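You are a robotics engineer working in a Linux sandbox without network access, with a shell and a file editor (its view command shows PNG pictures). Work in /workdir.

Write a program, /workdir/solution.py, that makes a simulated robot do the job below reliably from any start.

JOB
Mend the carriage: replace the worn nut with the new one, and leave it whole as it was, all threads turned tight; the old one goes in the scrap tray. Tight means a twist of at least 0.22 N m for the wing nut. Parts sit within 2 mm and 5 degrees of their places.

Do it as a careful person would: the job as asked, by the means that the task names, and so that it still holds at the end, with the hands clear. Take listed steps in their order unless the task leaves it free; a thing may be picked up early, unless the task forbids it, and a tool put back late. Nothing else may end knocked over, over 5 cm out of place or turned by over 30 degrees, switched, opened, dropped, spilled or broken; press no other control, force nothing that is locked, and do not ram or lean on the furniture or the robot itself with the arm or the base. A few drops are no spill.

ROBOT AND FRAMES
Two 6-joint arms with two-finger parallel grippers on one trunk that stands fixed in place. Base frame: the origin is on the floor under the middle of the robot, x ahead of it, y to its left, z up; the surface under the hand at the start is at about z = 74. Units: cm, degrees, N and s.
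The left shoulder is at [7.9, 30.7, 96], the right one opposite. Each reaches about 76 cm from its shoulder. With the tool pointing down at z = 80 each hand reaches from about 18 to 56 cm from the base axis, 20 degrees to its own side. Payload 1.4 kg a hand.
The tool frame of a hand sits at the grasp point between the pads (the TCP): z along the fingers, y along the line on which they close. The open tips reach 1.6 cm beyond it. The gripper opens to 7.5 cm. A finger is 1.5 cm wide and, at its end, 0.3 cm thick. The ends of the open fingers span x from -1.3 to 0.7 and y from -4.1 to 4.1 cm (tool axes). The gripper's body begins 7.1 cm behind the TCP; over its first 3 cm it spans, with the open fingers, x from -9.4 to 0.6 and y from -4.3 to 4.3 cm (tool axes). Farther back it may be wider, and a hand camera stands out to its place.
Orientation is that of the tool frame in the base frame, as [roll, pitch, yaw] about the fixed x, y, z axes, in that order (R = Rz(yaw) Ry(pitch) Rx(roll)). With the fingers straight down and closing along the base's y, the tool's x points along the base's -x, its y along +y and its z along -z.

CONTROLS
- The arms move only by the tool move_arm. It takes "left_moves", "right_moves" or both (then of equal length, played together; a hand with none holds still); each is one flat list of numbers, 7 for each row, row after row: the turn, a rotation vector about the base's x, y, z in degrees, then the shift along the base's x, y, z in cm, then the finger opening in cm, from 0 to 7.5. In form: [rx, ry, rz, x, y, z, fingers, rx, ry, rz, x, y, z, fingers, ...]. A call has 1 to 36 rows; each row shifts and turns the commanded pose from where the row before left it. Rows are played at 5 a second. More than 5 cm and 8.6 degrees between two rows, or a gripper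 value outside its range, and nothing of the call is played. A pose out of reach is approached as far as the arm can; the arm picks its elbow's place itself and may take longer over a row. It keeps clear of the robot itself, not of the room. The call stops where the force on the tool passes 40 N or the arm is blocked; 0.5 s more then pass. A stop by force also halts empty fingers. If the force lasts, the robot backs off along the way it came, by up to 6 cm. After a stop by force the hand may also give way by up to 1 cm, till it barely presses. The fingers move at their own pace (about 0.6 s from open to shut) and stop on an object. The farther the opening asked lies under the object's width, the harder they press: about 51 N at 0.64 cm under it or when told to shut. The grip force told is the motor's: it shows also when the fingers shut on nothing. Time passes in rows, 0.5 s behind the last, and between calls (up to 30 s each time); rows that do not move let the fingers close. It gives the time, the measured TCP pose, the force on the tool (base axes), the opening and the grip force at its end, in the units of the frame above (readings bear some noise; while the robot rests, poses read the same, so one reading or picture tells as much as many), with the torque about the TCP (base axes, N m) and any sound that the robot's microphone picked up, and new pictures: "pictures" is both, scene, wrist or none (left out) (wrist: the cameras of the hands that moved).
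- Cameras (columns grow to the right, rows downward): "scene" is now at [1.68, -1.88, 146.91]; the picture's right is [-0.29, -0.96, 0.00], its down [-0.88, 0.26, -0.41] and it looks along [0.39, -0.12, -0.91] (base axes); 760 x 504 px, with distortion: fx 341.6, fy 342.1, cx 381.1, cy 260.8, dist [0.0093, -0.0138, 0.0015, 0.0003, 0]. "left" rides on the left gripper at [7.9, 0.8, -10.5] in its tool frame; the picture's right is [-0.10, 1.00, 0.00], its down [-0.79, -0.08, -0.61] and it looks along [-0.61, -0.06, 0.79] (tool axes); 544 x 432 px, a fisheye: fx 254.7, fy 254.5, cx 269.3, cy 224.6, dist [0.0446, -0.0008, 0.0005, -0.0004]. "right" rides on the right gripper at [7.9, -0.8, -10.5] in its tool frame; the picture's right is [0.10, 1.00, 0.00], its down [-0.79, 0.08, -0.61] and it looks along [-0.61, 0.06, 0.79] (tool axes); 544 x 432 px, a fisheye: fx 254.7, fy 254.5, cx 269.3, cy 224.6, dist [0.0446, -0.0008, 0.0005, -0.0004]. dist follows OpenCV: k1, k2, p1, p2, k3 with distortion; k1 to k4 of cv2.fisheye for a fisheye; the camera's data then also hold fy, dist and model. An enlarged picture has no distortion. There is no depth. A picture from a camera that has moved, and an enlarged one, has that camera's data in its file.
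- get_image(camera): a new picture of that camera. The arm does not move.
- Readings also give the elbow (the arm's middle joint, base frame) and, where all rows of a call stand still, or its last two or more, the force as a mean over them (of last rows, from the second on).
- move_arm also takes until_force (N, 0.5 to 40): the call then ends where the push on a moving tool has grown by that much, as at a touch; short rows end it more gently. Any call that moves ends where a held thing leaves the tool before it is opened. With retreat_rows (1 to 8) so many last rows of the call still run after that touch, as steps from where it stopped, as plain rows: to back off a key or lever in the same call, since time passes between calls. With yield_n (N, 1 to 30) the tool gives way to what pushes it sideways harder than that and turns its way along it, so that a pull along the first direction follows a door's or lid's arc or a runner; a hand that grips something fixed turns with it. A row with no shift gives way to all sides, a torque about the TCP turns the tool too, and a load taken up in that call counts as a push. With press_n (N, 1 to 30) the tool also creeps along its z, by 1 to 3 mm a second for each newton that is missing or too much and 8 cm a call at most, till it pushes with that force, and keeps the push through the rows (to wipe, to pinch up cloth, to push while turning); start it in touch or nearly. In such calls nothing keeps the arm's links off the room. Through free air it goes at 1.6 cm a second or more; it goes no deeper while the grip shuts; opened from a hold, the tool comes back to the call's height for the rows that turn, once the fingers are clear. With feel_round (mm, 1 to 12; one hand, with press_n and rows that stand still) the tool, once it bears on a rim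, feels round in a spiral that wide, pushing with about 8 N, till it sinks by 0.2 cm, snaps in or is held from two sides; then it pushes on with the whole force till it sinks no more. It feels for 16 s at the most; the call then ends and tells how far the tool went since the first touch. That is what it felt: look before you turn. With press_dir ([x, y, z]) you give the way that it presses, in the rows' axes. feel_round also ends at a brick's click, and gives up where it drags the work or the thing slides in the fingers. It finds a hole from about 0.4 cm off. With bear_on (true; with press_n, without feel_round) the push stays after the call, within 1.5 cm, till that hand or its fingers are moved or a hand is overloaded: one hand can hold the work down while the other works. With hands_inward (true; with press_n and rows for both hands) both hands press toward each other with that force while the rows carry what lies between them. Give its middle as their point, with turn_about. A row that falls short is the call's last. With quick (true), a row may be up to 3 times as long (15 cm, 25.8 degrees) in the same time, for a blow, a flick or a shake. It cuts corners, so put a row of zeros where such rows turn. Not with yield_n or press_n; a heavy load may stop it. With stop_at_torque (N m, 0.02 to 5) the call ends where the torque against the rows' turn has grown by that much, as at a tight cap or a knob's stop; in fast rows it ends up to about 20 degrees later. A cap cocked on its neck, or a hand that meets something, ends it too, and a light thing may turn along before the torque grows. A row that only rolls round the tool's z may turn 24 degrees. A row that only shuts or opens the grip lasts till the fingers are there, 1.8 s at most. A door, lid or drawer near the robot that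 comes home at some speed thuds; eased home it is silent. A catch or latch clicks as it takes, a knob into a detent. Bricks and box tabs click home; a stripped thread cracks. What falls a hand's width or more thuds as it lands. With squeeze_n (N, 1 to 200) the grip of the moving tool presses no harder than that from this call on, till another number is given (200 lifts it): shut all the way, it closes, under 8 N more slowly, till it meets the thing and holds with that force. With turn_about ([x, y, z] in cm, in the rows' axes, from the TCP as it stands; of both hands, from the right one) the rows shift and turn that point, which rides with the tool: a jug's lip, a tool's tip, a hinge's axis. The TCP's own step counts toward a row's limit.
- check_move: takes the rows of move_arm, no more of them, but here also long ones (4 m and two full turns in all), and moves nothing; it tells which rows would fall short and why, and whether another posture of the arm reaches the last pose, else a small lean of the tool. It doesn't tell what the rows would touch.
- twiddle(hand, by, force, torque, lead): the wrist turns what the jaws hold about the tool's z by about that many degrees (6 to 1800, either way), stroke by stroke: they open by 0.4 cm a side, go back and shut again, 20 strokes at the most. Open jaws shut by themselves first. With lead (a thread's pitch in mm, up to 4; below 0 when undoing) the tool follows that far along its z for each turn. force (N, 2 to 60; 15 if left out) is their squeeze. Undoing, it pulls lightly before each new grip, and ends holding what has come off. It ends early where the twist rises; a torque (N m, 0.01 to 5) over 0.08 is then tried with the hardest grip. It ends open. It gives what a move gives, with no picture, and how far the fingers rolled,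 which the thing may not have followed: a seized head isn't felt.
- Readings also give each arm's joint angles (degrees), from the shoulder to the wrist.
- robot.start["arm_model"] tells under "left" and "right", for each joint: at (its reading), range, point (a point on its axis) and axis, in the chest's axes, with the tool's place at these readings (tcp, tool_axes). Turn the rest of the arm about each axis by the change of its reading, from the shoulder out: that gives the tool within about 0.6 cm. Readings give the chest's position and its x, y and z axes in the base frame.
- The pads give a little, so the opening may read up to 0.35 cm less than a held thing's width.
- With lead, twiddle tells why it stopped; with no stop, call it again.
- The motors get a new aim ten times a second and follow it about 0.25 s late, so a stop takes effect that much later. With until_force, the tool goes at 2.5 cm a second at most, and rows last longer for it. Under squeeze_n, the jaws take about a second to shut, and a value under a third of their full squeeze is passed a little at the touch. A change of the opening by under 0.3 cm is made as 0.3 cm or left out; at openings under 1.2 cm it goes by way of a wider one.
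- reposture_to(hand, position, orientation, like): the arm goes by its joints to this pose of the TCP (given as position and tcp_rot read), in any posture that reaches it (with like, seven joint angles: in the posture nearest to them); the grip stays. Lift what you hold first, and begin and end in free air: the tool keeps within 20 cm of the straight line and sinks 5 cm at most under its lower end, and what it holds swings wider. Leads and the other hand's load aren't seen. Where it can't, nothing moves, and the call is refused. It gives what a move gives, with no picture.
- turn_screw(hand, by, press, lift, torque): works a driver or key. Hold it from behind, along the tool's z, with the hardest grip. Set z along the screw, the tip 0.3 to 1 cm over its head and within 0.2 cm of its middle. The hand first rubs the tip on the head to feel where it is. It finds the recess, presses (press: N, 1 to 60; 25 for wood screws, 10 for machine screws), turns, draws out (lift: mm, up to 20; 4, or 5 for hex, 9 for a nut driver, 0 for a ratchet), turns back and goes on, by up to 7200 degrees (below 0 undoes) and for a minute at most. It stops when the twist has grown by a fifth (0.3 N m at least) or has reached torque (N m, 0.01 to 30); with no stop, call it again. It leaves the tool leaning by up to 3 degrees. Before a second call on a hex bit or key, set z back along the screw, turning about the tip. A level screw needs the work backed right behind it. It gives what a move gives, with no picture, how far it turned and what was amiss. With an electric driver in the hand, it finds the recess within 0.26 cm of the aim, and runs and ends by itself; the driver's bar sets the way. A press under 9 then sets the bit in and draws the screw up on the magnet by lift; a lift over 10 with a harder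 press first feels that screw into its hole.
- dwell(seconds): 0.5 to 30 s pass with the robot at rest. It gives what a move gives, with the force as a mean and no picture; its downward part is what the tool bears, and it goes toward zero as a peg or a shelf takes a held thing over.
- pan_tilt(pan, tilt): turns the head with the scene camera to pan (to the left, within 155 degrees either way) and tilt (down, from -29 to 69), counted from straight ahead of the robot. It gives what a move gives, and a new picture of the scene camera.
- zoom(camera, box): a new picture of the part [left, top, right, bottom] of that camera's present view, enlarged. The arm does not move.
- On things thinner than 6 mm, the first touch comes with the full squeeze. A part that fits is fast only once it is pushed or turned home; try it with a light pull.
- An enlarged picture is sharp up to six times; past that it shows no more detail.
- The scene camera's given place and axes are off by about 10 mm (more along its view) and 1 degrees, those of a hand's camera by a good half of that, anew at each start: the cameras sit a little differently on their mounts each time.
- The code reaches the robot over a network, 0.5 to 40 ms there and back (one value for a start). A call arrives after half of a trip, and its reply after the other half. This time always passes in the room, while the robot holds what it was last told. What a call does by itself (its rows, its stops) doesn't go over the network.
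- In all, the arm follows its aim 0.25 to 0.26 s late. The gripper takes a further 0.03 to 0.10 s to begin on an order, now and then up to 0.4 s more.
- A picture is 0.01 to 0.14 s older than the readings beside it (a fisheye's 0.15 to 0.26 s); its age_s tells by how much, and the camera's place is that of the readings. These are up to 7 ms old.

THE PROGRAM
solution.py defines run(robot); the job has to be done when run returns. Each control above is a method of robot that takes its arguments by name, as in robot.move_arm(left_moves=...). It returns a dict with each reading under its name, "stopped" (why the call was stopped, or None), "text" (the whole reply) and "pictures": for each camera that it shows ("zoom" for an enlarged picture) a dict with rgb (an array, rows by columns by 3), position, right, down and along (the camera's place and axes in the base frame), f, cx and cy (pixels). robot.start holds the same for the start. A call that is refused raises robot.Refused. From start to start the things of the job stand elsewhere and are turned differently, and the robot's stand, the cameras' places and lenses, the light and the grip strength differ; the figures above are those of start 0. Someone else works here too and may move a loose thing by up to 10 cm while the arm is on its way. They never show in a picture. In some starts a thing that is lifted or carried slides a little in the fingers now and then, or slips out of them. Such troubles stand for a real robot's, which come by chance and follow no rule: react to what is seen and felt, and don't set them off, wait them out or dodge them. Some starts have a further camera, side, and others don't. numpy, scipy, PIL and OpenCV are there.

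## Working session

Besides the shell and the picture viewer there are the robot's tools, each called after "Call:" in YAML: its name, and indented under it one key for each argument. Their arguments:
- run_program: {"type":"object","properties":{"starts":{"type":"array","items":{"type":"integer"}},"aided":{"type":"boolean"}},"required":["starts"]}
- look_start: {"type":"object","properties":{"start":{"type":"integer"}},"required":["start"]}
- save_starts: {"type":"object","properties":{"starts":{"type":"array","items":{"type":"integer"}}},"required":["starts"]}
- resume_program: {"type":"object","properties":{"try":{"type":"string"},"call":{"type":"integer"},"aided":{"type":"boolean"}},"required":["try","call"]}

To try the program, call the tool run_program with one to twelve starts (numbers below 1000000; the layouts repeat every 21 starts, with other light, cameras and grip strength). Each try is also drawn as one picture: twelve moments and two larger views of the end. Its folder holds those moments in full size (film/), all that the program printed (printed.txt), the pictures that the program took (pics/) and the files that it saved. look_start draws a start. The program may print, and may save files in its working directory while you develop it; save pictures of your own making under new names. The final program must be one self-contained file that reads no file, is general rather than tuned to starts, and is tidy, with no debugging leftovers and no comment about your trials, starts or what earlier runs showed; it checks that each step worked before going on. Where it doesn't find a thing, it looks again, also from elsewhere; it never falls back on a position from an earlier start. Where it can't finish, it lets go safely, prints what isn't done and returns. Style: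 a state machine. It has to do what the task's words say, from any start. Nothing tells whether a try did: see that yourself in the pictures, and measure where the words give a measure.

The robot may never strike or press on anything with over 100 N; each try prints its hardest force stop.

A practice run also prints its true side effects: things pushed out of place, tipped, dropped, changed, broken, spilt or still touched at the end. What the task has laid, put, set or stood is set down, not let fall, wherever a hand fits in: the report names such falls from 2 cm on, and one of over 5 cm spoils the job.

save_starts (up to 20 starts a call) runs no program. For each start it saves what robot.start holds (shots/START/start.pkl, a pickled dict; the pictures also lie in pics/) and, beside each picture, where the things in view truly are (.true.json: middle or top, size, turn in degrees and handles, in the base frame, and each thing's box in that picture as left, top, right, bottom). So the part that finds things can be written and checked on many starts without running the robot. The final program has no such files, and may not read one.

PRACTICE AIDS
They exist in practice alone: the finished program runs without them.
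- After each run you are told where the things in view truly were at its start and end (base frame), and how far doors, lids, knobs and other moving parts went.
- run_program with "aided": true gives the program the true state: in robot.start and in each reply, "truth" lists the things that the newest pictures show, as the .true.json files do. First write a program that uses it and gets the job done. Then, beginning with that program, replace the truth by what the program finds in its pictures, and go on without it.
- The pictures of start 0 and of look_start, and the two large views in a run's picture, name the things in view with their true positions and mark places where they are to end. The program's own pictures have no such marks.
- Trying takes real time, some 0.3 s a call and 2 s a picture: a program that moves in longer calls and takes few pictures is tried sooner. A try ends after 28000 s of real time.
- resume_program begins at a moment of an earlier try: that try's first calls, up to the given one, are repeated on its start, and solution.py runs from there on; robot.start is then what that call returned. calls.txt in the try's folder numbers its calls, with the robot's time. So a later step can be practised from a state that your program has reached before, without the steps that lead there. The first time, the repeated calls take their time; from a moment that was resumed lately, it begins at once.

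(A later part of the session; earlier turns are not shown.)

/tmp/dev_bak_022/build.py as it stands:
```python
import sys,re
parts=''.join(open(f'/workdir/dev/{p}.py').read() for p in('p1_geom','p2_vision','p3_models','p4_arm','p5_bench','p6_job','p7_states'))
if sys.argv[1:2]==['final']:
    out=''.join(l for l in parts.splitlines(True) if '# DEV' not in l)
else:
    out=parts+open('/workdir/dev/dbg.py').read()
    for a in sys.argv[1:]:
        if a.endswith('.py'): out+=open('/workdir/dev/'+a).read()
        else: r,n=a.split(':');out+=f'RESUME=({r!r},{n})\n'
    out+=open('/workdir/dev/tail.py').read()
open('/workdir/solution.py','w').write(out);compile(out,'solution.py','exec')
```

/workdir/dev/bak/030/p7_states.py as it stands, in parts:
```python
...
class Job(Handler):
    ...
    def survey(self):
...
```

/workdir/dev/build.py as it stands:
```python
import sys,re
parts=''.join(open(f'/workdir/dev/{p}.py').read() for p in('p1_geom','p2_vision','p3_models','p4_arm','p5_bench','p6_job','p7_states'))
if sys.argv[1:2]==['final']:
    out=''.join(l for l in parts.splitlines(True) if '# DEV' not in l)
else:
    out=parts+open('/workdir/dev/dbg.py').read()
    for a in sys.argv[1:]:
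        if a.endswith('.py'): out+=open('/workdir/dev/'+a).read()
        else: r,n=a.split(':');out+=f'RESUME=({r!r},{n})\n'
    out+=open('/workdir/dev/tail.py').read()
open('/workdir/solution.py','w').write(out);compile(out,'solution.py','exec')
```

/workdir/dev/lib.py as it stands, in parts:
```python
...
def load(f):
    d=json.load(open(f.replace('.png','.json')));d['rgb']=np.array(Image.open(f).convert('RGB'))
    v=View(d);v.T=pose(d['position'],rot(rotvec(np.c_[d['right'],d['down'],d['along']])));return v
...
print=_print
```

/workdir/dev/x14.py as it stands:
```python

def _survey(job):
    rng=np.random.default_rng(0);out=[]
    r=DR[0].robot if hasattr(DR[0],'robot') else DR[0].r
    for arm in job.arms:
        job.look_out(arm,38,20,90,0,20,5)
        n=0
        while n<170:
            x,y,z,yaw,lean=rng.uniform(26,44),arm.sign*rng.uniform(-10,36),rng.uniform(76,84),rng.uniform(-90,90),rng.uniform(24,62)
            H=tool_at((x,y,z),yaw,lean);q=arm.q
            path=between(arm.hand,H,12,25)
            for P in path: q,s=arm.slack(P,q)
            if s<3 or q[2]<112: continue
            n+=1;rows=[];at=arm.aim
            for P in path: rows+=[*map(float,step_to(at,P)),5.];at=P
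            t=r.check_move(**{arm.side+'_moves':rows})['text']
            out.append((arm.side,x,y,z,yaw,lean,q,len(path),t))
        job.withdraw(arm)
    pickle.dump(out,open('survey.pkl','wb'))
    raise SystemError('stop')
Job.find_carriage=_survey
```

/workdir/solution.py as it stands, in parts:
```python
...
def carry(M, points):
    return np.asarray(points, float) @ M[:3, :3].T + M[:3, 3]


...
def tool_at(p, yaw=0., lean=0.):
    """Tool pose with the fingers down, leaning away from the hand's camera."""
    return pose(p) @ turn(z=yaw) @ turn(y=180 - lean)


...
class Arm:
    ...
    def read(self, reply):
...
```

Call:
run_program:
  starts: [0]
  aided: true

```text
start 0: the program ran to its end; ended at 26 s after 24 calls; force stops 0; side effects: none; picture: runs/070_start0/film.png
truly, at the start (base frame, cm): new nut middle [62.6, -0.2, 76.0], turned -75.0 degrees; keeper plate middle [48.5, -8.0, 78.4], turned -90.0 degrees; wing nut middle [48.5, -1.6, 79.9], turned -90.0 degrees; wing nut middle [48.5, -14.4, 79.9], turned -90.0 degrees; worn nut middle [48.5, -8.0, 79.2], turned -90.0 degrees; scrap tray top [51.0, -44.0, 74.4], turned -93.0 degrees; scrap tray middle [51.0, -44.0, 75.4], turned -93.0 degrees
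truly, at the end (base frame, cm): new nut middle [62.6, -0.2, 76.0], turned -75.0 degrees; keeper plate middle [48.5, -8.0, 78.4], turned -90.0 degrees; wing nut middle [48.5, -1.6, 79.9], turned -90.0 degrees; wing nut middle [48.5, -14.4, 79.9], turned -90.0 degrees; worn nut middle [48.5, -8.0, 79.2], turned -90.0 degrees; scrap tray top [51.0, -44.0, 74.4], turned -93.0 degrees; scrap tray middle [51.0, -44.0, 75.4], turned -93.0 degrees
find_carriage: 'function' object has no attribute 'check_move'
  at call 2
find_carriage: 'function' object has no attribute 'check_move'
  at call 4
find_carriage: 'function' object has no attribute 'check_move'
  at call 6
find_carriage: 'function' object has no attribute 'check_move'
  at call 8
find_carriage: 'function' object has no attribute 'check_move'
  at call 10
find_carriage: 'function' object has no attribute 'check_move'
  at call 12
find_carriage: 'function' object has no attribute 'check_move'
  at call 14
find_carriage: 'function' object has no attribute 'check_move'
  at call 16
find_carriage: 'function' object has no attribute 'check_move'
  at call 18
find_carriage: 'function' object has no attribute 'check_move'
  at call 20
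find_carriage: 'function' object has no attribute 'check_move'
  at call 22
find_carriage: 'function' object has no attribute 'check_move'
  at call 24
STOPPED
```

```bash
cd /workdir/dev; cp bak/067/solution.py ../solution.py; python3 - <<'E'
exec(open('lib.py').read())
import re
d=sorted(glob.glob('/workdir/runs/070*'))[0]
out=pickle.load(open(d+'/survey.pkl','rb'));print(len(out))
rows=[]
for side,x,y,z,yaw,lean,q,n,t in out:
    H=tool_at((x,y,z),yaw,lean);W=carry(H,(0,0,-18.))
    rows.append((q[2],"body" in t,side,x,y,z,yaw,lean,q[0],W,t))
print(next(r[-1] for r in rows if r[1])[:500]);print(next(r[-1] for r in rows if not r[1])[:300])
for lo in range(112,170,3):
    s=[r for r in rows if lo<=r[0]<lo+3]
    if s: print(lo,len(s),sum(r[1] for r in s))
for r in sorted(rows,key=lambda r:r[0]):
    if 138<r[0]<146: print('%.1f'%r[0],r[1],r[2],np.round(r[3:9]),r[9].round())
E
```

```text
Traceback (most recent call last):
  File "<stdin>", line 4, in <module>
FileNotFoundError: [Errno 2] No such file or directory: '/workdir/runs/070_start0/survey.pkl'
```

```bash
cd /workdir/dev; sed -i "s/    r=DR\[0\].robot if .*/    r=DR[0].r/" x14.py; python3 build.py x14.py
```

```text
(no output)
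```

Call:
run_program:
  starts: [0]
  aided: true

```text
start 0: the program ran to its end; ended at 23 s after 345 calls; force stops 0; side effects: none; picture: runs/071_start0/film.png
truly, at the start (base frame, cm): new nut middle [62.6, -0.2, 76.0], turned -75.0 degrees; keeper plate middle [48.5, -8.0, 78.4], turned -90.0 degrees; wing nut middle [48.5, -1.6, 79.9], turned -90.0 degrees; wing nut middle [48.5, -14.4, 79.9], turned -90.0 degrees; worn nut middle [48.5, -8.0, 79.2], turned -90.0 degrees; scrap tray top [51.0, -44.0, 74.4], turned -93.0 degrees; scrap tray middle [51.0, -44.0, 75.4], turned -93.0 degrees
truly, at the end (base frame, cm): new nut middle [62.6, -0.2, 76.0], turned -75.0 degrees; keeper plate middle [48.5, -8.0, 78.4], turned -90.0 degrees; wing nut middle [48.5, -1.6, 79.9], turned -90.0 degrees; wing nut middle [48.5, -14.4, 79.9], turned -90.0 degrees; worn nut middle [48.5, -8.0, 79.2], turned -90.0 degrees; scrap tray top [51.0, -44.0, 74.4], turned -93.0 degrees; scrap tray middle [51.0, -44.0, 75.4], turned -93.0 degrees
STOPPED
```

```bash
cd /workdir/dev; cp bak/067/solution.py ../solution.py; cat > t48.py <<'E'
exec(open('lib.py').read())
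import re
d=sorted(glob.glob('/workdir/runs/071*'))[0]
out=pickle.load(open(d+'/survey.pkl','rb'));print(len(out))
rows=[]
for side,x,y,z,yaw,lean,q,n,t in out:
    H=tool_at((x,y,z),yaw,lean);W=carry(H,np.array((0,0,-18.)))
    rows.append((q[2],"body" in t,side,x,y,z,yaw,lean,q[0],W,t))
print(next(r[-1] for r in rows if r[1])[:500]);print(next(r[-1] for r in rows if not r[1])[:300])
for lo in range(112,170,3):
    s=[r for r in rows if lo<=r[0]<lo+3]
    if s: print(lo,len(s),sum(r[1] for r in s))
for r in sorted(rows,key=lambda r:r[0]):
    if 139<r[0]<145 or r[1] and r[0]<=139: print('%.1f'%r[0],r[1],r[2],np.round(r[3:9]),r[9].round())
E
python3 t48.py
```

```text
340
left hand would fall short: row 2 (row 2: the arm would meet the robot's body; short by 6.8 cm and 9.0 degrees; no clear posture reaches the last pose from here; it does with the tool turned by [-14.0, 27.0, 0.0] degrees about the base axes)
every row is in reach
112 22 1
115 18 0
118 19 0
121 25 1
124 18 2
127 13 1
130 17 0
133 26 0
136 24 3
139 23 3
142 16 4
145 21 3
148 20 3
151 18 5
154 17 6
157 10 3
160 8 2
163 13 1
166 4 3
169 8 3
114.4 True right [28.  3. 77. -4. 37. 65.] [17.  3. 92.]
121.1 True right [31. -2. 78. -5. 34. 55.] [21. -1. 93.]
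126.8 True left [29.  3. 82. 12. 58. 69.] [14. -0. 91.]
127.0 True right [26.  7. 81. 35. 46. 68.] [16. -0. 94.]
128.0 True left [26.  7. 77. 27. 34. 60.] [17.  2. 91.]
136.6 True left [29.  8. 83. 11. 46. 59.] [16.  6. 96.]
138.1 True left [27. 15. 78. 36. 55. 61.] [15.  6. 88.]
138.6 True left [27.  7. 79. 13. 49. 64.] [14.  4. 90.]
139.0 False right [ 27. -20.  76. -81.  25.  32.] [ 26. -13.  92.]
139.1 False left [36. 30. 81. 19. 25.  1.] [29. 28. 98.]
139.2 False left [30. 26. 82. 62. 29. 20.] [26. 18. 98.]
139.3 False right [ 42. -29.  77.  33.  43.  -6.] [ 32. -35.  90.]
139.5 False left [ 29.  12.  84. -87.  38.  27.] [29. 23. 98.]
139.5 True right [ 31. -10.  77. -17.  46.  53.] [19. -7. 90.]
139.6 False right [ 39. -13.  79.  70.  57.  12.] [ 34. -27.  89.]
139.6 False left [ 29.  11.  82. -48.  26.  39.] [23. 17. 99.]
139.7 False left [40. 11. 82. 12. 61. 44.] [25.  8. 91.]
139.9 False right [27. -5. 81. 65. 33. 46.] [ 23. -14.  96.]
140.0 False right [ 41. -32.  80. -20.  38.   1.] [ 31. -28.  94.]
140.4 False right [ 43. -14.  77.  47.  54.  14.] [ 33. -25.  88.]
140.4 True left [ 28.   2.  83. -32.  42.  57.] [18.  8. 96.]
140.7 False right [ 35. -18.  79.  -3.  31.  26.] [ 26. -17.  95.]
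140.7 False left [ 36.  21.  82. -70.  48.   1.] [31. 33. 94.]
140.8 False right [ 29. -31.  78. -90.  36.  13.] [ 29. -21.  93.]
141.1 False left [32. 20. 83. 33. 38. 33.] [23. 14. 98.]
141.3 True left [28.  1. 82. -9. 57. 68.] [13.  4. 92.]
141.4 False right [ 32. -33.  80. -74.  41.  10.] [ 29. -22.  93.]
141.5 False left [41. 11. 83.  4. 60. 40.] [26. 10. 92.]
141.6 False left [ 31.  16.  81. -54.  25.  26.] [26. 22. 97.]
141.8 False right [ 30. -20.  78.  89.  28.  14.] [ 30. -29.  94.]
141.8 False right [ 28. -10.  77.  84.  30.  35.] [ 27. -19.  92.]
142.4 False left [32. 25. 78. 48. 25. 17.] [27. 19. 95.]
142.4 False right [ 31. -10.  77.  88.  45.  25.] [ 31. -23.  90.]
142.5 False left [ 31.  16.  77. -88.  40.  14.] [31. 28. 91.]
142.5 True right [30. -6. 77. 13. 38. 53.] [19. -9. 91.]
142.9 True left [ 28.  -2.  80. -26.  56.  67.] [14.  4. 90.]
143.0 False left [ 39.  10.  83. -32.  48.  31.] [27. 17. 95.]
143.1 True right [28.  2. 82. 30. 54. 65.] [15. -5. 93.]
143.3 False left [ 43.  15.  83. -29.  53.  19.] [30. 22. 94.]
143.4 False right [ 42. -18.  77.   9.  48.  22.] [ 29. -20.  89.]
143.5 False right [ 44. -21.  81. -10.  54.  22.] [ 30. -18.  91.]
143.5 False right [ 33. -18.  84.  37.  32.  22.] [ 25. -23.  99.]
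143.6 True left [ 27.  -1.  77. -30.  50.  65.] [15.  6. 88.]
143.7 False right [ 42. -30.  79.  41.  57. -15.] [ 31. -40.  88.]
144.0 False left [ 33.  12.  78. -26.  32.  36.] [24. 16. 93.]
144.2 False right [39. -6. 80. 21. 57. 41.] [ 25. -12.  90.]
144.7 False right [33. -7. 84. 26. 46. 45.] [ 22. -13.  96.]
```

```bash
cd /workdir/dev; cmp bak/067/solution.py ../solution.py && echo same; ls; wc -l p*.py ../solution.py; cat p6_job.py
```

```text
same
P.pkl
bak
build.py
core.py
d.sh
dbg.py
detail.txt
e1.py
e10.py
e11.py
e2.py
e3.py
e4.py
e5.py
e6.py
e7.py
e8.py
e9.py
ed.py
exp.py
fit0.py
g1.py
g2.py
g3.py
g4.py
g5.py
g6.py
g7.py
held_cases.pkl
lib.py
m1.py
m2.py
mont.py
nopolish.py
off.py
p1_geom.py
p2_vision.py
p3_models.py
p4_arm.py
p5_bench.py
p6_job.py
p7_states.py
q1.py
q10.py
q11.py
q12.py
q13.py
q14.py
q15.py
q16.py
q17.py
q18.py
q19.py
q2.py
q20.py
q21.py
q22.py
q23.py
q24.py
q25.py
q26.py
q27.py
q28.py
q3.py
q4.py
q5.py
q6.py
q7.py
q8.py
q9.py
reach.py
rec.py
s.sh
t1.py
t10.py
t11.py
t12.py
t13.py
t14.py
t15.py
t16.py
t17.py
t18.py
t19.py
t2.py
t20.py
t21.py
t22.py
t23.py
t24.py
t25.py
t26.py
t27.py
t28.py
t29.py
t3.py
t30.py
t31.py
t32.py
t33.py
t34.py
t35.py
t36.py
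t37.py
t38.py
t39.py
t4.py
t40.py
t41.py
t42.py
t43.py
t44.py
t45.py
t46.py
t47.py
t48.py
t5.py
t6.py
t7.py
t8.py
t9.py
tail.py
v1.py
v2.py
v3.py
v4.py
v5.py
v6.py
v7.py
v8.py
vis0.py
x1.py
x10.py
x11.py
x12.py
x13.py
x14.py
x2.py
x3.py
x4.py
x5.py
x6.py
x7.py
x8.py
x9.py
   180 p1_geom.py
   231 p2_vision.py
   171 p3_models.py
   198 p4_arm.py
   420 p5_bench.py
   417 p6_job.py
   369 p7_states.py
  1969 ../solution.py
  3955 total


# ---------------------------------------------------------------- choosing and making moves

YAWS = np.arange(-135, 136, 7.5)
LEANS = (12, 18, 24, 30, 36, 42, 48, 0, -12, -18, -24, -30)
HOVER = 3.5
TIP = 4.5           # degrees by which the new nut is tipped to enter its pocket
DOWN = np.array([0, 0, 0, 0, 0, -1.])
NO_WAY = 100.
FULL_SQUEEZE = 200
LOOKOUTS = [  # x, y (to the arm's own side), z, yaw, lean, opening
    (37, 12, 96, -10, 18, 7.5), (36, 28, 96, -10, 22, 2.5), (31, 24, 95, -20, 0, 5), (35, 0, 95, -30, 10, 6.5),
    (42, 20, 94, 20, 25, 3.5), (34, 38, 94, 15, 10, 7), (44, 6, 94, -40, 25, 4.5), (27, 10, 94, -50, 0, 3)]
VANTAGES = [(0, 7.5), (35, 3.5), (-25, 6), (18, 2.5), (-12, 5), (45, 7)]   # yaw to the arm's own side, opening


@dataclass
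class Plan:
    cost: float
    arm: Arm
    lean: float
    yaw: float      # of the tool as it takes the thing
    goal: np.ndarray


class Handler:
    """Finds, picks, carries and puts things with either arm."""

    def __init__(self, robot):
        self.arms = [Arm(robot, side) for side in ('left', 'right')]
        self.bench = Bench()
        self.misses = []    # places and plans of the picks that have failed since the last good one

    def travel(self, arm, goal, opening=None):
        """Go to a pose low over the things, with the other arm out of the way."""
        for other in self.arms:
            if other is not arm:
                self.withdraw(other)
        self.skim(arm, goal, opening)

    def withdraw(self, arm):
        if not arm.withdrawn:
            self.skim(arm, tool_at((30, arm.sign * 40, TABLE + 22)))
            arm.withdrawn = True

    def skim(self, arm, goal, opening=None):
        points = hand_points(max(arm.width, opening or 0))
        room, step = 3., 3.5
        if arm.load:
            load = np.r_[lattice(2, *arm.load.shape.size[:2]), arm.load.corners()]
            points = np.r_[points, carry(arm.load.offset, load)]
            room, step, opening = 1.4, 2., None
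        routes, length = [], norm(arm.miss(goal)[3:5]) + 1
        for detour in (0, 5, 10) if length > 20 else (0,):
            path = np.array([arm.hand] + between(arm.hand, goal, step * length / (length + detour)))
            path[:, 0, 3] -= detour * np.sin(np.linspace(0, np.pi, len(path)))
            X = np.array([carry(H, points) for H in path])
            lift = np.maximum((self.bench.heights(X, 2.) + room - X[..., 2]).max(1), 0)
            path[:, 2, 3] = np.maximum(path[:, 2, 3], maximum_filter1d((path[:, 2, 3] + lift) * (lift > 0), 3))
            routes.append((lift.max() + 2 * lift.mean() + .2 * detour, detour, path))
        path = min(routes)[2]
        if path[0, 2, 3] > arm.hand[2, 3] + .3:
            arm.glide(path[0])
        lag = (arm.lag if arm.load else arm.lasting_lag) + DOWN * np.clip(arm.lag[5], 0, .8)
        arm.follow([blend(path[0], path[1], .4), *path[1:-1], blend(path[-2], path[-1], .6), path[-1]], lag, opening,
                   step + .5)
        if abs(arm.miss(goal)[5]) > .8:
            arm.glide(goal)

    def costs(self, arm, thing, M, lean, hover=HOVER, opening=None):
        """How awkward a grip on the thing at M is, for each of the tool's yaws."""
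        costs = np.full(len(YAWS), NO_WAY)
        offset = M[:2, 3] - arm.chain.points[0, :2]
        if norm(offset) > 75:
            return costs
        ahead = bearing(offset)
        poses = [thing.grasp(M, yaw, lean) for yaw in YAWS]
        X = np.array([carry(H, hand_points(opening or thing.grip.opening)) for H in poses])
        room = X[..., 2] - self.bench.heights(X, .8, thing)
        room = np.minimum(room[:, :4].min(1) + 2.5, room[:, 4:].min(1))
        doubt = .1 if abs(M[2, 3] - TABLE) < .05 else .4
        room[(X[:, :4, 2] < self.bench.heights(X[:, :4], .2, thing) - doubt).any(1)] = 0
        first = np.argmin(np.abs(YAWS - ahead))
        for indices in (range(first, len(YAWS)), range(first, -1, -1)):
            q = arm.chain.home
            for i in indices:
                q, slack = arm.slack(poses[i], q)
                if slack > 2:
                    slack = min(slack, arm.slack(shift(z=hover) @ poses[i], q)[1] + 1.5)
                if slack < -8:
                    break
                if slack > 2 and room[i] > 1.2:
                    costs[i] = abs(lean) / 12 + abs(YAWS[i] - ahead) / 120 + 14 / slack + max(0, 2.4 - room[i])
        for place, plan in self.misses:
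            if plan.arm is arm and abs(plan.lean - lean) < 10 and norm(place - M[:3, 3]) < 2:
                alike = (np.abs(YAWS - plan.yaw) < 20) & (costs < 10)
                costs[alike] = np.minimum(costs[alike] + 4, 9.9)
        return costs

    def best_put(self, thing, costs, yaw, goal, any_heading):
        """Cost and pose for putting down at goal a thing gripped at this yaw; the plate keeps its ends' places."""
        M, period = thing.pose, 360 if thing is self.bench.plate else 180
        needed = wrap(heading(goal) - heading(M), period)
        turns = YAWS - yaw if any_heading else needed + np.array([-period, 0, period])
        total = np.interp(yaw + turns, YAWS, costs, NO_WAY, NO_WAY) + np.abs(turns) / 180
        return total.min(), pose(goal[:3, 3]) @ turn(z=heading(M) + turns[total.argmin()])

    def plan(self, thing, grip, goal, any_heading):
        """The best way for one arm to take a thing to goal with this grip, or None."""
        thing.grip, M, plans = grip, thing.pose, []
        yaws = YAWS if grip.yaw is None else wrap(heading(M) + grip.yaw, 180) + np.array([-180, 0, 180])
        for lean, arm in product(LEANS, self.arms):
            if plans and min(plan.cost for plan in plans) < lean / 6 + .5:
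                break
            takes = np.interp(yaws, YAWS, self.costs(arm, thing, M, lean), NO_WAY, NO_WAY)
            if takes.min() < 10:
                puts = self.costs(arm, thing, goal, lean)
                if thing is self.bench.new:
                    puts = np.maximum(puts, self.costs(arm, thing, goal, lean - 1.5 * TIP))
                for yaw, take in zip(yaws, takes):
                    put, end = self.best_put(thing, puts, yaw, goal, any_heading)
                    if max(take, put) < 10:
                        plans.append(Plan(take + put, arm, lean, yaw, end))
        return min(plans, key=lambda plan: plan.cost, default=None)

    def spots(self, thing, near):
        """Bare places on the table, with room for the fingers, nearest first."""
        bench = self.bench
        a, b = thing.shape.size[:2] if thing is bench.plate else (2.5, 2.5)
        R = flat(bench.carriage.pose, 0)[:3, :3]
        places = lattice(1.5, 12, 33) + (38, 0, TABLE)
        places = places[on_grid(bench.free, places[:, None] + lattice(1, a + 1, b + 1) @ R.T).all(1)]
        around = lattice(1.5, a + 2.5, b + 1.5) @ R.T
        places = places[(bench.heights(places[:, None] + around, 1.2, thing) < TABLE + .1).all(1)]
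        spots = []
        for place in sorted(places, key=lambda p: norm(p[:2] - near[:2])):
            if len(spots) < 10 and all(norm(place - spot[:3, 3]) > 4 for spot in spots):
                spots.append(pose(place, R))
        return spots

    def look_out(self, arm, x, y, z, yaw, lean, opening):
        self.travel(arm, tool_at((x, arm.sign * y, z), arm.sign * yaw, lean), opening)

    def look_at(self, thing, yaw=0., opening=7.5, arm=None):
        """Point a hand's camera, by default the nearer one's, at the thing's last place."""
        x, y = thing.pose[:2, 3]
        arm = arm or self.arms[int(y < 0)]
        shoulder = arm.chain.points[0, :2]
        offset = np.array([np.clip(x, 32, 54), y]) - shoulder
        reach, ahead = np.clip(norm(offset) - 2, 26, 54), bearing(offset)
        place = shoulder + offset * reach / norm(offset)
        self.travel(arm, tool_at((*place, TABLE + 16), ahead + arm.sign * yaw, reach - 26), opening)
        return arm

    def find_near(self, thing):
        thing.lost = True
        return any(self.bench.search(self.look_at(thing, *vantage), thing, close=True) for vantage in VANTAGES[:3])

    def find(self, thing):
        """Look for a lost thing: round its last place, then all over the table, where a close look has to agree."""
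        last = thing.pose
        if last is not None and self.find_near(thing):
            return
        for arm, lookout in product(self.arms, LOOKOUTS):
            self.look_out(arm, *lookout)
            if self.bench.search(arm, thing, close=False) and self.find_near(thing):
                return
            thing.rest = last
        raise Setback(f'the {thing.name} was not found')

    def close_on(self, arm, H, width, squeeze=FULL_SQUEEZE):
        """Shut the fingers; True if they stop on something this wide, and the hand has not crept up from H."""
        arm.grip(0, squeeze_n=squeeze)
        if arm.width > width + .25:
            arm.grip(0)
        return abs(arm.width - width + .1) < .35 and arm.miss(H)[5] > -.33

    def check_load(self, arm):
        if not arm.holds:
            raise Setback(f'the {arm.load.name} slipped out of the fingers')

    def hand_for(self, arm, M, exact=True):
        """The hand's pose that brings the load, as it now sits in the fingers, to M."""
        self.check_load(arm)
        if not self.bench.see_held(arm) and exact:
            raise Setback(f'the {arm.load.name} is not seen in the fingers')
        dinsert(self.bench, arm, arm.load, M)  # DEV
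        return M @ inv(arm.load.offset)

    def pick(self, thing, plan):
        arm, bench = plan.arm, self.bench
        start = thing.pose

        def grasp(over):
            turned = 0 if thing.grip.yaw is None else heading(thing.pose @ inv(start))
            return thing.grasp(thing.pose, plan.yaw + turned, plan.lean, over)

        def look():
            bench.see_carriage(arm)
            if not bench.see_again(arm, thing):
                thing.lost = True
                raise Setback(f'the {thing.name} is not where it was')

        self.misses.append((start[:3, 3], plan))
        self.travel(arm, grasp(HOVER), thing.grip.opening)
        look()
        arm.glide(grasp(.4))
        higher, leaning = 0., tilt(thing.pose) > LEANING
        for _ in range(6):
            if leaning:     # the fingers may hide it now, and touch the table
                arm.creep(grasp(0), .3, .5)
            else:
                look()
                arm.settle(grasp(higher))
            if self.close_on(arm, grasp(higher), thing.grip.width) or thing.tumbled and arm.width > 1:
                thing.ride(arm)
                self.lift_clear(arm)
                return self.misses.clear()
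            higher += .15 * (arm.width > thing.grip.width)
            arm.grip(thing.grip.opening)
            if leaning:
                break
        thing.lost = True
        raise Setback(f'the grip on the {thing.name} missed')

    def lift_clear(self, arm):
        """Raise the load straight off whatever passes through it."""
        self.check_load(arm)
        thing, bench = arm.load, self.bench
        clear = thing.pose[2, 3] + .6
        if bench.is_over_seat(thing):
            clear = bench.seat(thing)[2, 3] + self.entry(thing) + .4
        if thing.pose[2, 3] < clear:
            arm.creep(shift(z=clear - thing.pose[2, 3]) @ arm.hand, .8, 3.)
        self.check_load(arm)
        bench.see_held(arm)
        if thing.pose[2, 3] < clear - .4:
            raise Setback(f'the {thing.name} did not come up with the hand')

    def entry(self, thing):
        """The height over its seat at which a part first meets the carriage."""
        if thing in self.bench.wings:
            return STUD_TOP - WING_SEAT
        return NUT_SEAT + NEW_NUT.size[2] - PLATE_SEAT if thing is self.bench.plate else PLATE_SEAT - NUT_SEAT

    def bring(self, arm, goal, over):
        self.bench.call_roll(arm)
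        self.travel(arm, shift(z=over) @ goal @ inv(arm.load.offset))
        self.check_load(arm)
        self.bench.see_carriage(arm)

    def release(self, arm, M, free):
        """Open the fingers once the hand's lag is nearly what it was in free air."""
        thing = arm.load
        arm.ease_off(free + .5)
        thing.lay(M)
        arm.grip(thing.grip.opening)
        arm.lift(HOVER)
        self.bench.see_carriage(arm)

    def let_go(self, arm):
        """Lower whatever the hand holds until it rests, open the fingers and lift them clear."""
        thing = arm.load
        if thing and arm.width > .2:
            arm.creep(shift(z=TABLE - thing.pose[2, 3]) @ arm.hand, .6, .8)
        if thing:
            thing.lay(thing.pose)
            thing.lost = True
        arm.grip(arm.opening or min(arm.width + 1.6, 7.5))
        if arm.hand[2, 3] < TABLE + 12:     # straightening up keeps the wrist off the trunk
            arm.glide(shift(z=HOVER) @ blend(arm.hand, tool_at(arm.hand[:3, 3], yaw_of(arm.hand)), .15))

    def set_down(self, arm, goal):
        """Stand the load on a level surface."""
        thing = arm.load
        arm.glide(shift(z=.3) @ self.hand_for(arm, goal, exact=False))
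        free = arm.lag[5]
        arm.creep(shift(z=-.3) @ self.hand_for(arm, goal, exact=False), .4, .7)
        self.check_load(arm)
        self.bench.see_held(arm)
        if min(thing.pose[2, 3], carry(arm.hand, hand_points(arm.width))[:, 2].min()) > goal[2, 3] + .6:
            self.bench.free &= norm(GRID - goal[:2, 3], axis=-1) > thing.shape.size[1]
            raise Setback(f'the {thing.name} met something on its way down')
        self.release(arm, flat(thing.pose, goal[2, 3]), free)
        if not self.bench.see_again(arm, thing):
            thing.lost = True
            raise Setback(f'the {thing.name} does not stand where it was put')

    def slide_in(self, arm, target):
        """Slide the load towards the target until it sinks; the push stays light, or friction would hold it."""
        level = arm.hand[2, 3]
        for _ in range(10):
            across = np.clip(.5 * (target - arm.load.pose)[:2, 3], -.25, .25)
            arm.nudge(*[np.r_[0, 0, 0, across, min(-.02, level - arm.hand[2, 3])] / 3] * 3)
            if arm.hand[2, 3] < level - .25 or norm(across) < .08:
                return

    def insert(self, arm, goal):
        """Lower the load onto its seat; the nut, which has no lead-in, is tipped into a corner of its pocket."""
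        thing, bench = arm.load, self.bench
        entry, home = self.entry(thing), THREAD if thing in bench.wings else 0

        def hand_for(M, height):
            bench.see_carriage(arm)
            return shift(z=height) @ self.hand_for(arm, M)

        self.bring(arm, goal, entry + 1.5)
        x, y = np.sign((inv(goal) @ arm.hand)[:2, 2]) * (thing is bench.new)
        for short in (.14, .07, .2, .02, .14, .07):
            tipped = goal @ shift(-short * x, -short * y) @ turn(-TIP * y, TIP * x)
            arm.glide(hand_for(tipped, entry + .7))
            arm.settle(hand_for(tipped, entry + .5), .07, .3, 5)
            free = arm.lag[5]
            arm.creep(hand_for(tipped, home - .15), .3, .6)
            for sticks in range(3):
                H = hand_for(goal, home - .15)
                if bench.height(thing) < home + min(.45, (entry - home) * .55):
                    if tilt(thing.pose) > 3:
                        arm.glide(H)
                    return self.release(arm, flat(thing.pose, goal[2, 3] + home), free + .3)
                if sticks < 2:
                    self.slide_in(arm, goal @ shift(.1 * x, .1 * y))
                    arm.creep(H, .3, .7)
            arm.ease_off(free)
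            self.lift_clear(arm)
        raise Setback(f'the {thing.name} does not go in')

    def set_aside(self, arm):
        """Stand the load on the nearest bare place."""
        thing = arm.load
        lean = np.degrees(np.arccos(-(inv(thing.offset))[2, 2]))
        for spot in self.spots(thing, thing.pose[:3, 3]):
            cost, goal = self.best_put(thing, self.costs(arm, thing, spot, lean), yaw_of(arm.hand), spot,
                                       thing is not self.bench.plate)
            if cost < 10:
                self.bring(arm, goal, 1.4)
                return self.set_down(arm, goal)
        raise Setback(f'there is no room for the {thing.name}')

    def park(self, thing, near):
        """Move a thing to a bare place near this point."""
        for grip, spot in product(thing.shape.grips, self.spots(thing, near)):
            plan = self.plan(thing, grip, spot, thing is not self.bench.plate)
            if plan:
                self.pick(thing, plan)
                self.bring(plan.arm, plan.goal, 1.4)
                return self.set_down(plan.arm, plan.goal)
        raise Setback(f'the {thing.name} cannot be reached')

    def open_table(self, thing, arm, lean):
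        """The hand's pose for letting a tumbled thing go at a fresh place with room all round, or None."""
        spots = self.spots(thing, np.array([34, arm.sign * 14]))
        for spot in [spot for spot in spots if norm((spot - thing.pose)[:2, 3]) > 6][:3]:
            costs = self.costs(arm, thing, spot, lean)
            if costs.min() < 10:
                return thing.grasp(spot, YAWS[costs.argmin()], lean)
        return None

    def swings(self, thing, arm, way):
        """The widest swing of the hand's lean, down (way 1) or up (way -1), that rights a tumbled thing."""
        leans, upside_down = sorted(LEANS)[::-way], tilt(thing.pose) > 160
        askew = np.abs(wrap(YAWS - bearing(-way * thing.pose[:3, 2]))) * (not upside_down)
        for take in leans:
            costs = self.costs(arm, thing, thing.pose, take)
            best = np.argmin(askew + costs)
            if askew[best] > 16 or costs[best] > 9:
                continue
            for lean in leans[::-1]:
                goal = self.open_table(thing, arm, lean) if way * (take - lean) < tilt(thing.pose) + 6 else None
                if goal is not None:
                    return [Plan(way * (lean - take), arm, take, YAWS[best], goal)]
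        return []

    def rescues(self, thing, arm):
        """Ways to bring a tumbled thing out of an awkward place; the closing fingers square it either way round."""
        askew = np.abs(wrap(YAWS - bearing(thing.pose[:3, 2]), 90))
        for lean in LEANS:
            costs = self.costs(arm, thing, thing.pose, lean) + askew / 6
            goal = self.open_table(thing, arm, lean) if costs.min() < 20 else None
            if goal is not None:
                yield Plan(costs.min(), arm, lean, YAWS[costs.argmin()], goal)

    def plan_righting(self, thing):
        """A swing if there is one, or else a rescue by a grip on the thing's middle; None if neither."""
        thing.grip = thing.shape.side_grip
        plans = [plan for arm in self.arms for way in (1, -1) for plan in self.swings(thing, arm, way)]
        if not plans:
            thing.grip = replace(thing.grip, middle=(0, 0, thing.shape.size[2] / 2))
            plans = [plan for arm in self.arms for plan in self.rescues(thing, arm)]
        return min(plans, key=lambda plan: plan.cost, default=None)

    def stand_up(self, thing):
        """Take a tumbled thing from its top side and let it go as nearly upright as the hand can lean."""
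        for _ in range(5):
            if not thing.tumbled:
                return
            plan = self.plan_righting(thing)
            dplan(thing, plan)  # DEV
            if not plan:
                break
            self.pick(thing, plan)
            self.travel(plan.arm, shift(z=2) @ plan.goal)
            self.let_go(plan.arm)
            self.find(thing)
        raise Setback(f'the {thing.name} lies on its side')

    def fetch(self, thing, goal, any_heading):
        """Pick a thing up so that it can be put at goal, by way of the table's middle if need be."""
        for _ in range(2):
            plan = self.plan(thing, thing.shape.grips[0], goal, any_heading)
            dplan(thing, plan)  # DEV
            if plan and plan.lean <= 36:
                self.pick(thing, plan)
                return plan
            self.park(thing, np.array([40., 0]))
        raise Setback(f'the {thing.name} cannot be brought to its place')
```

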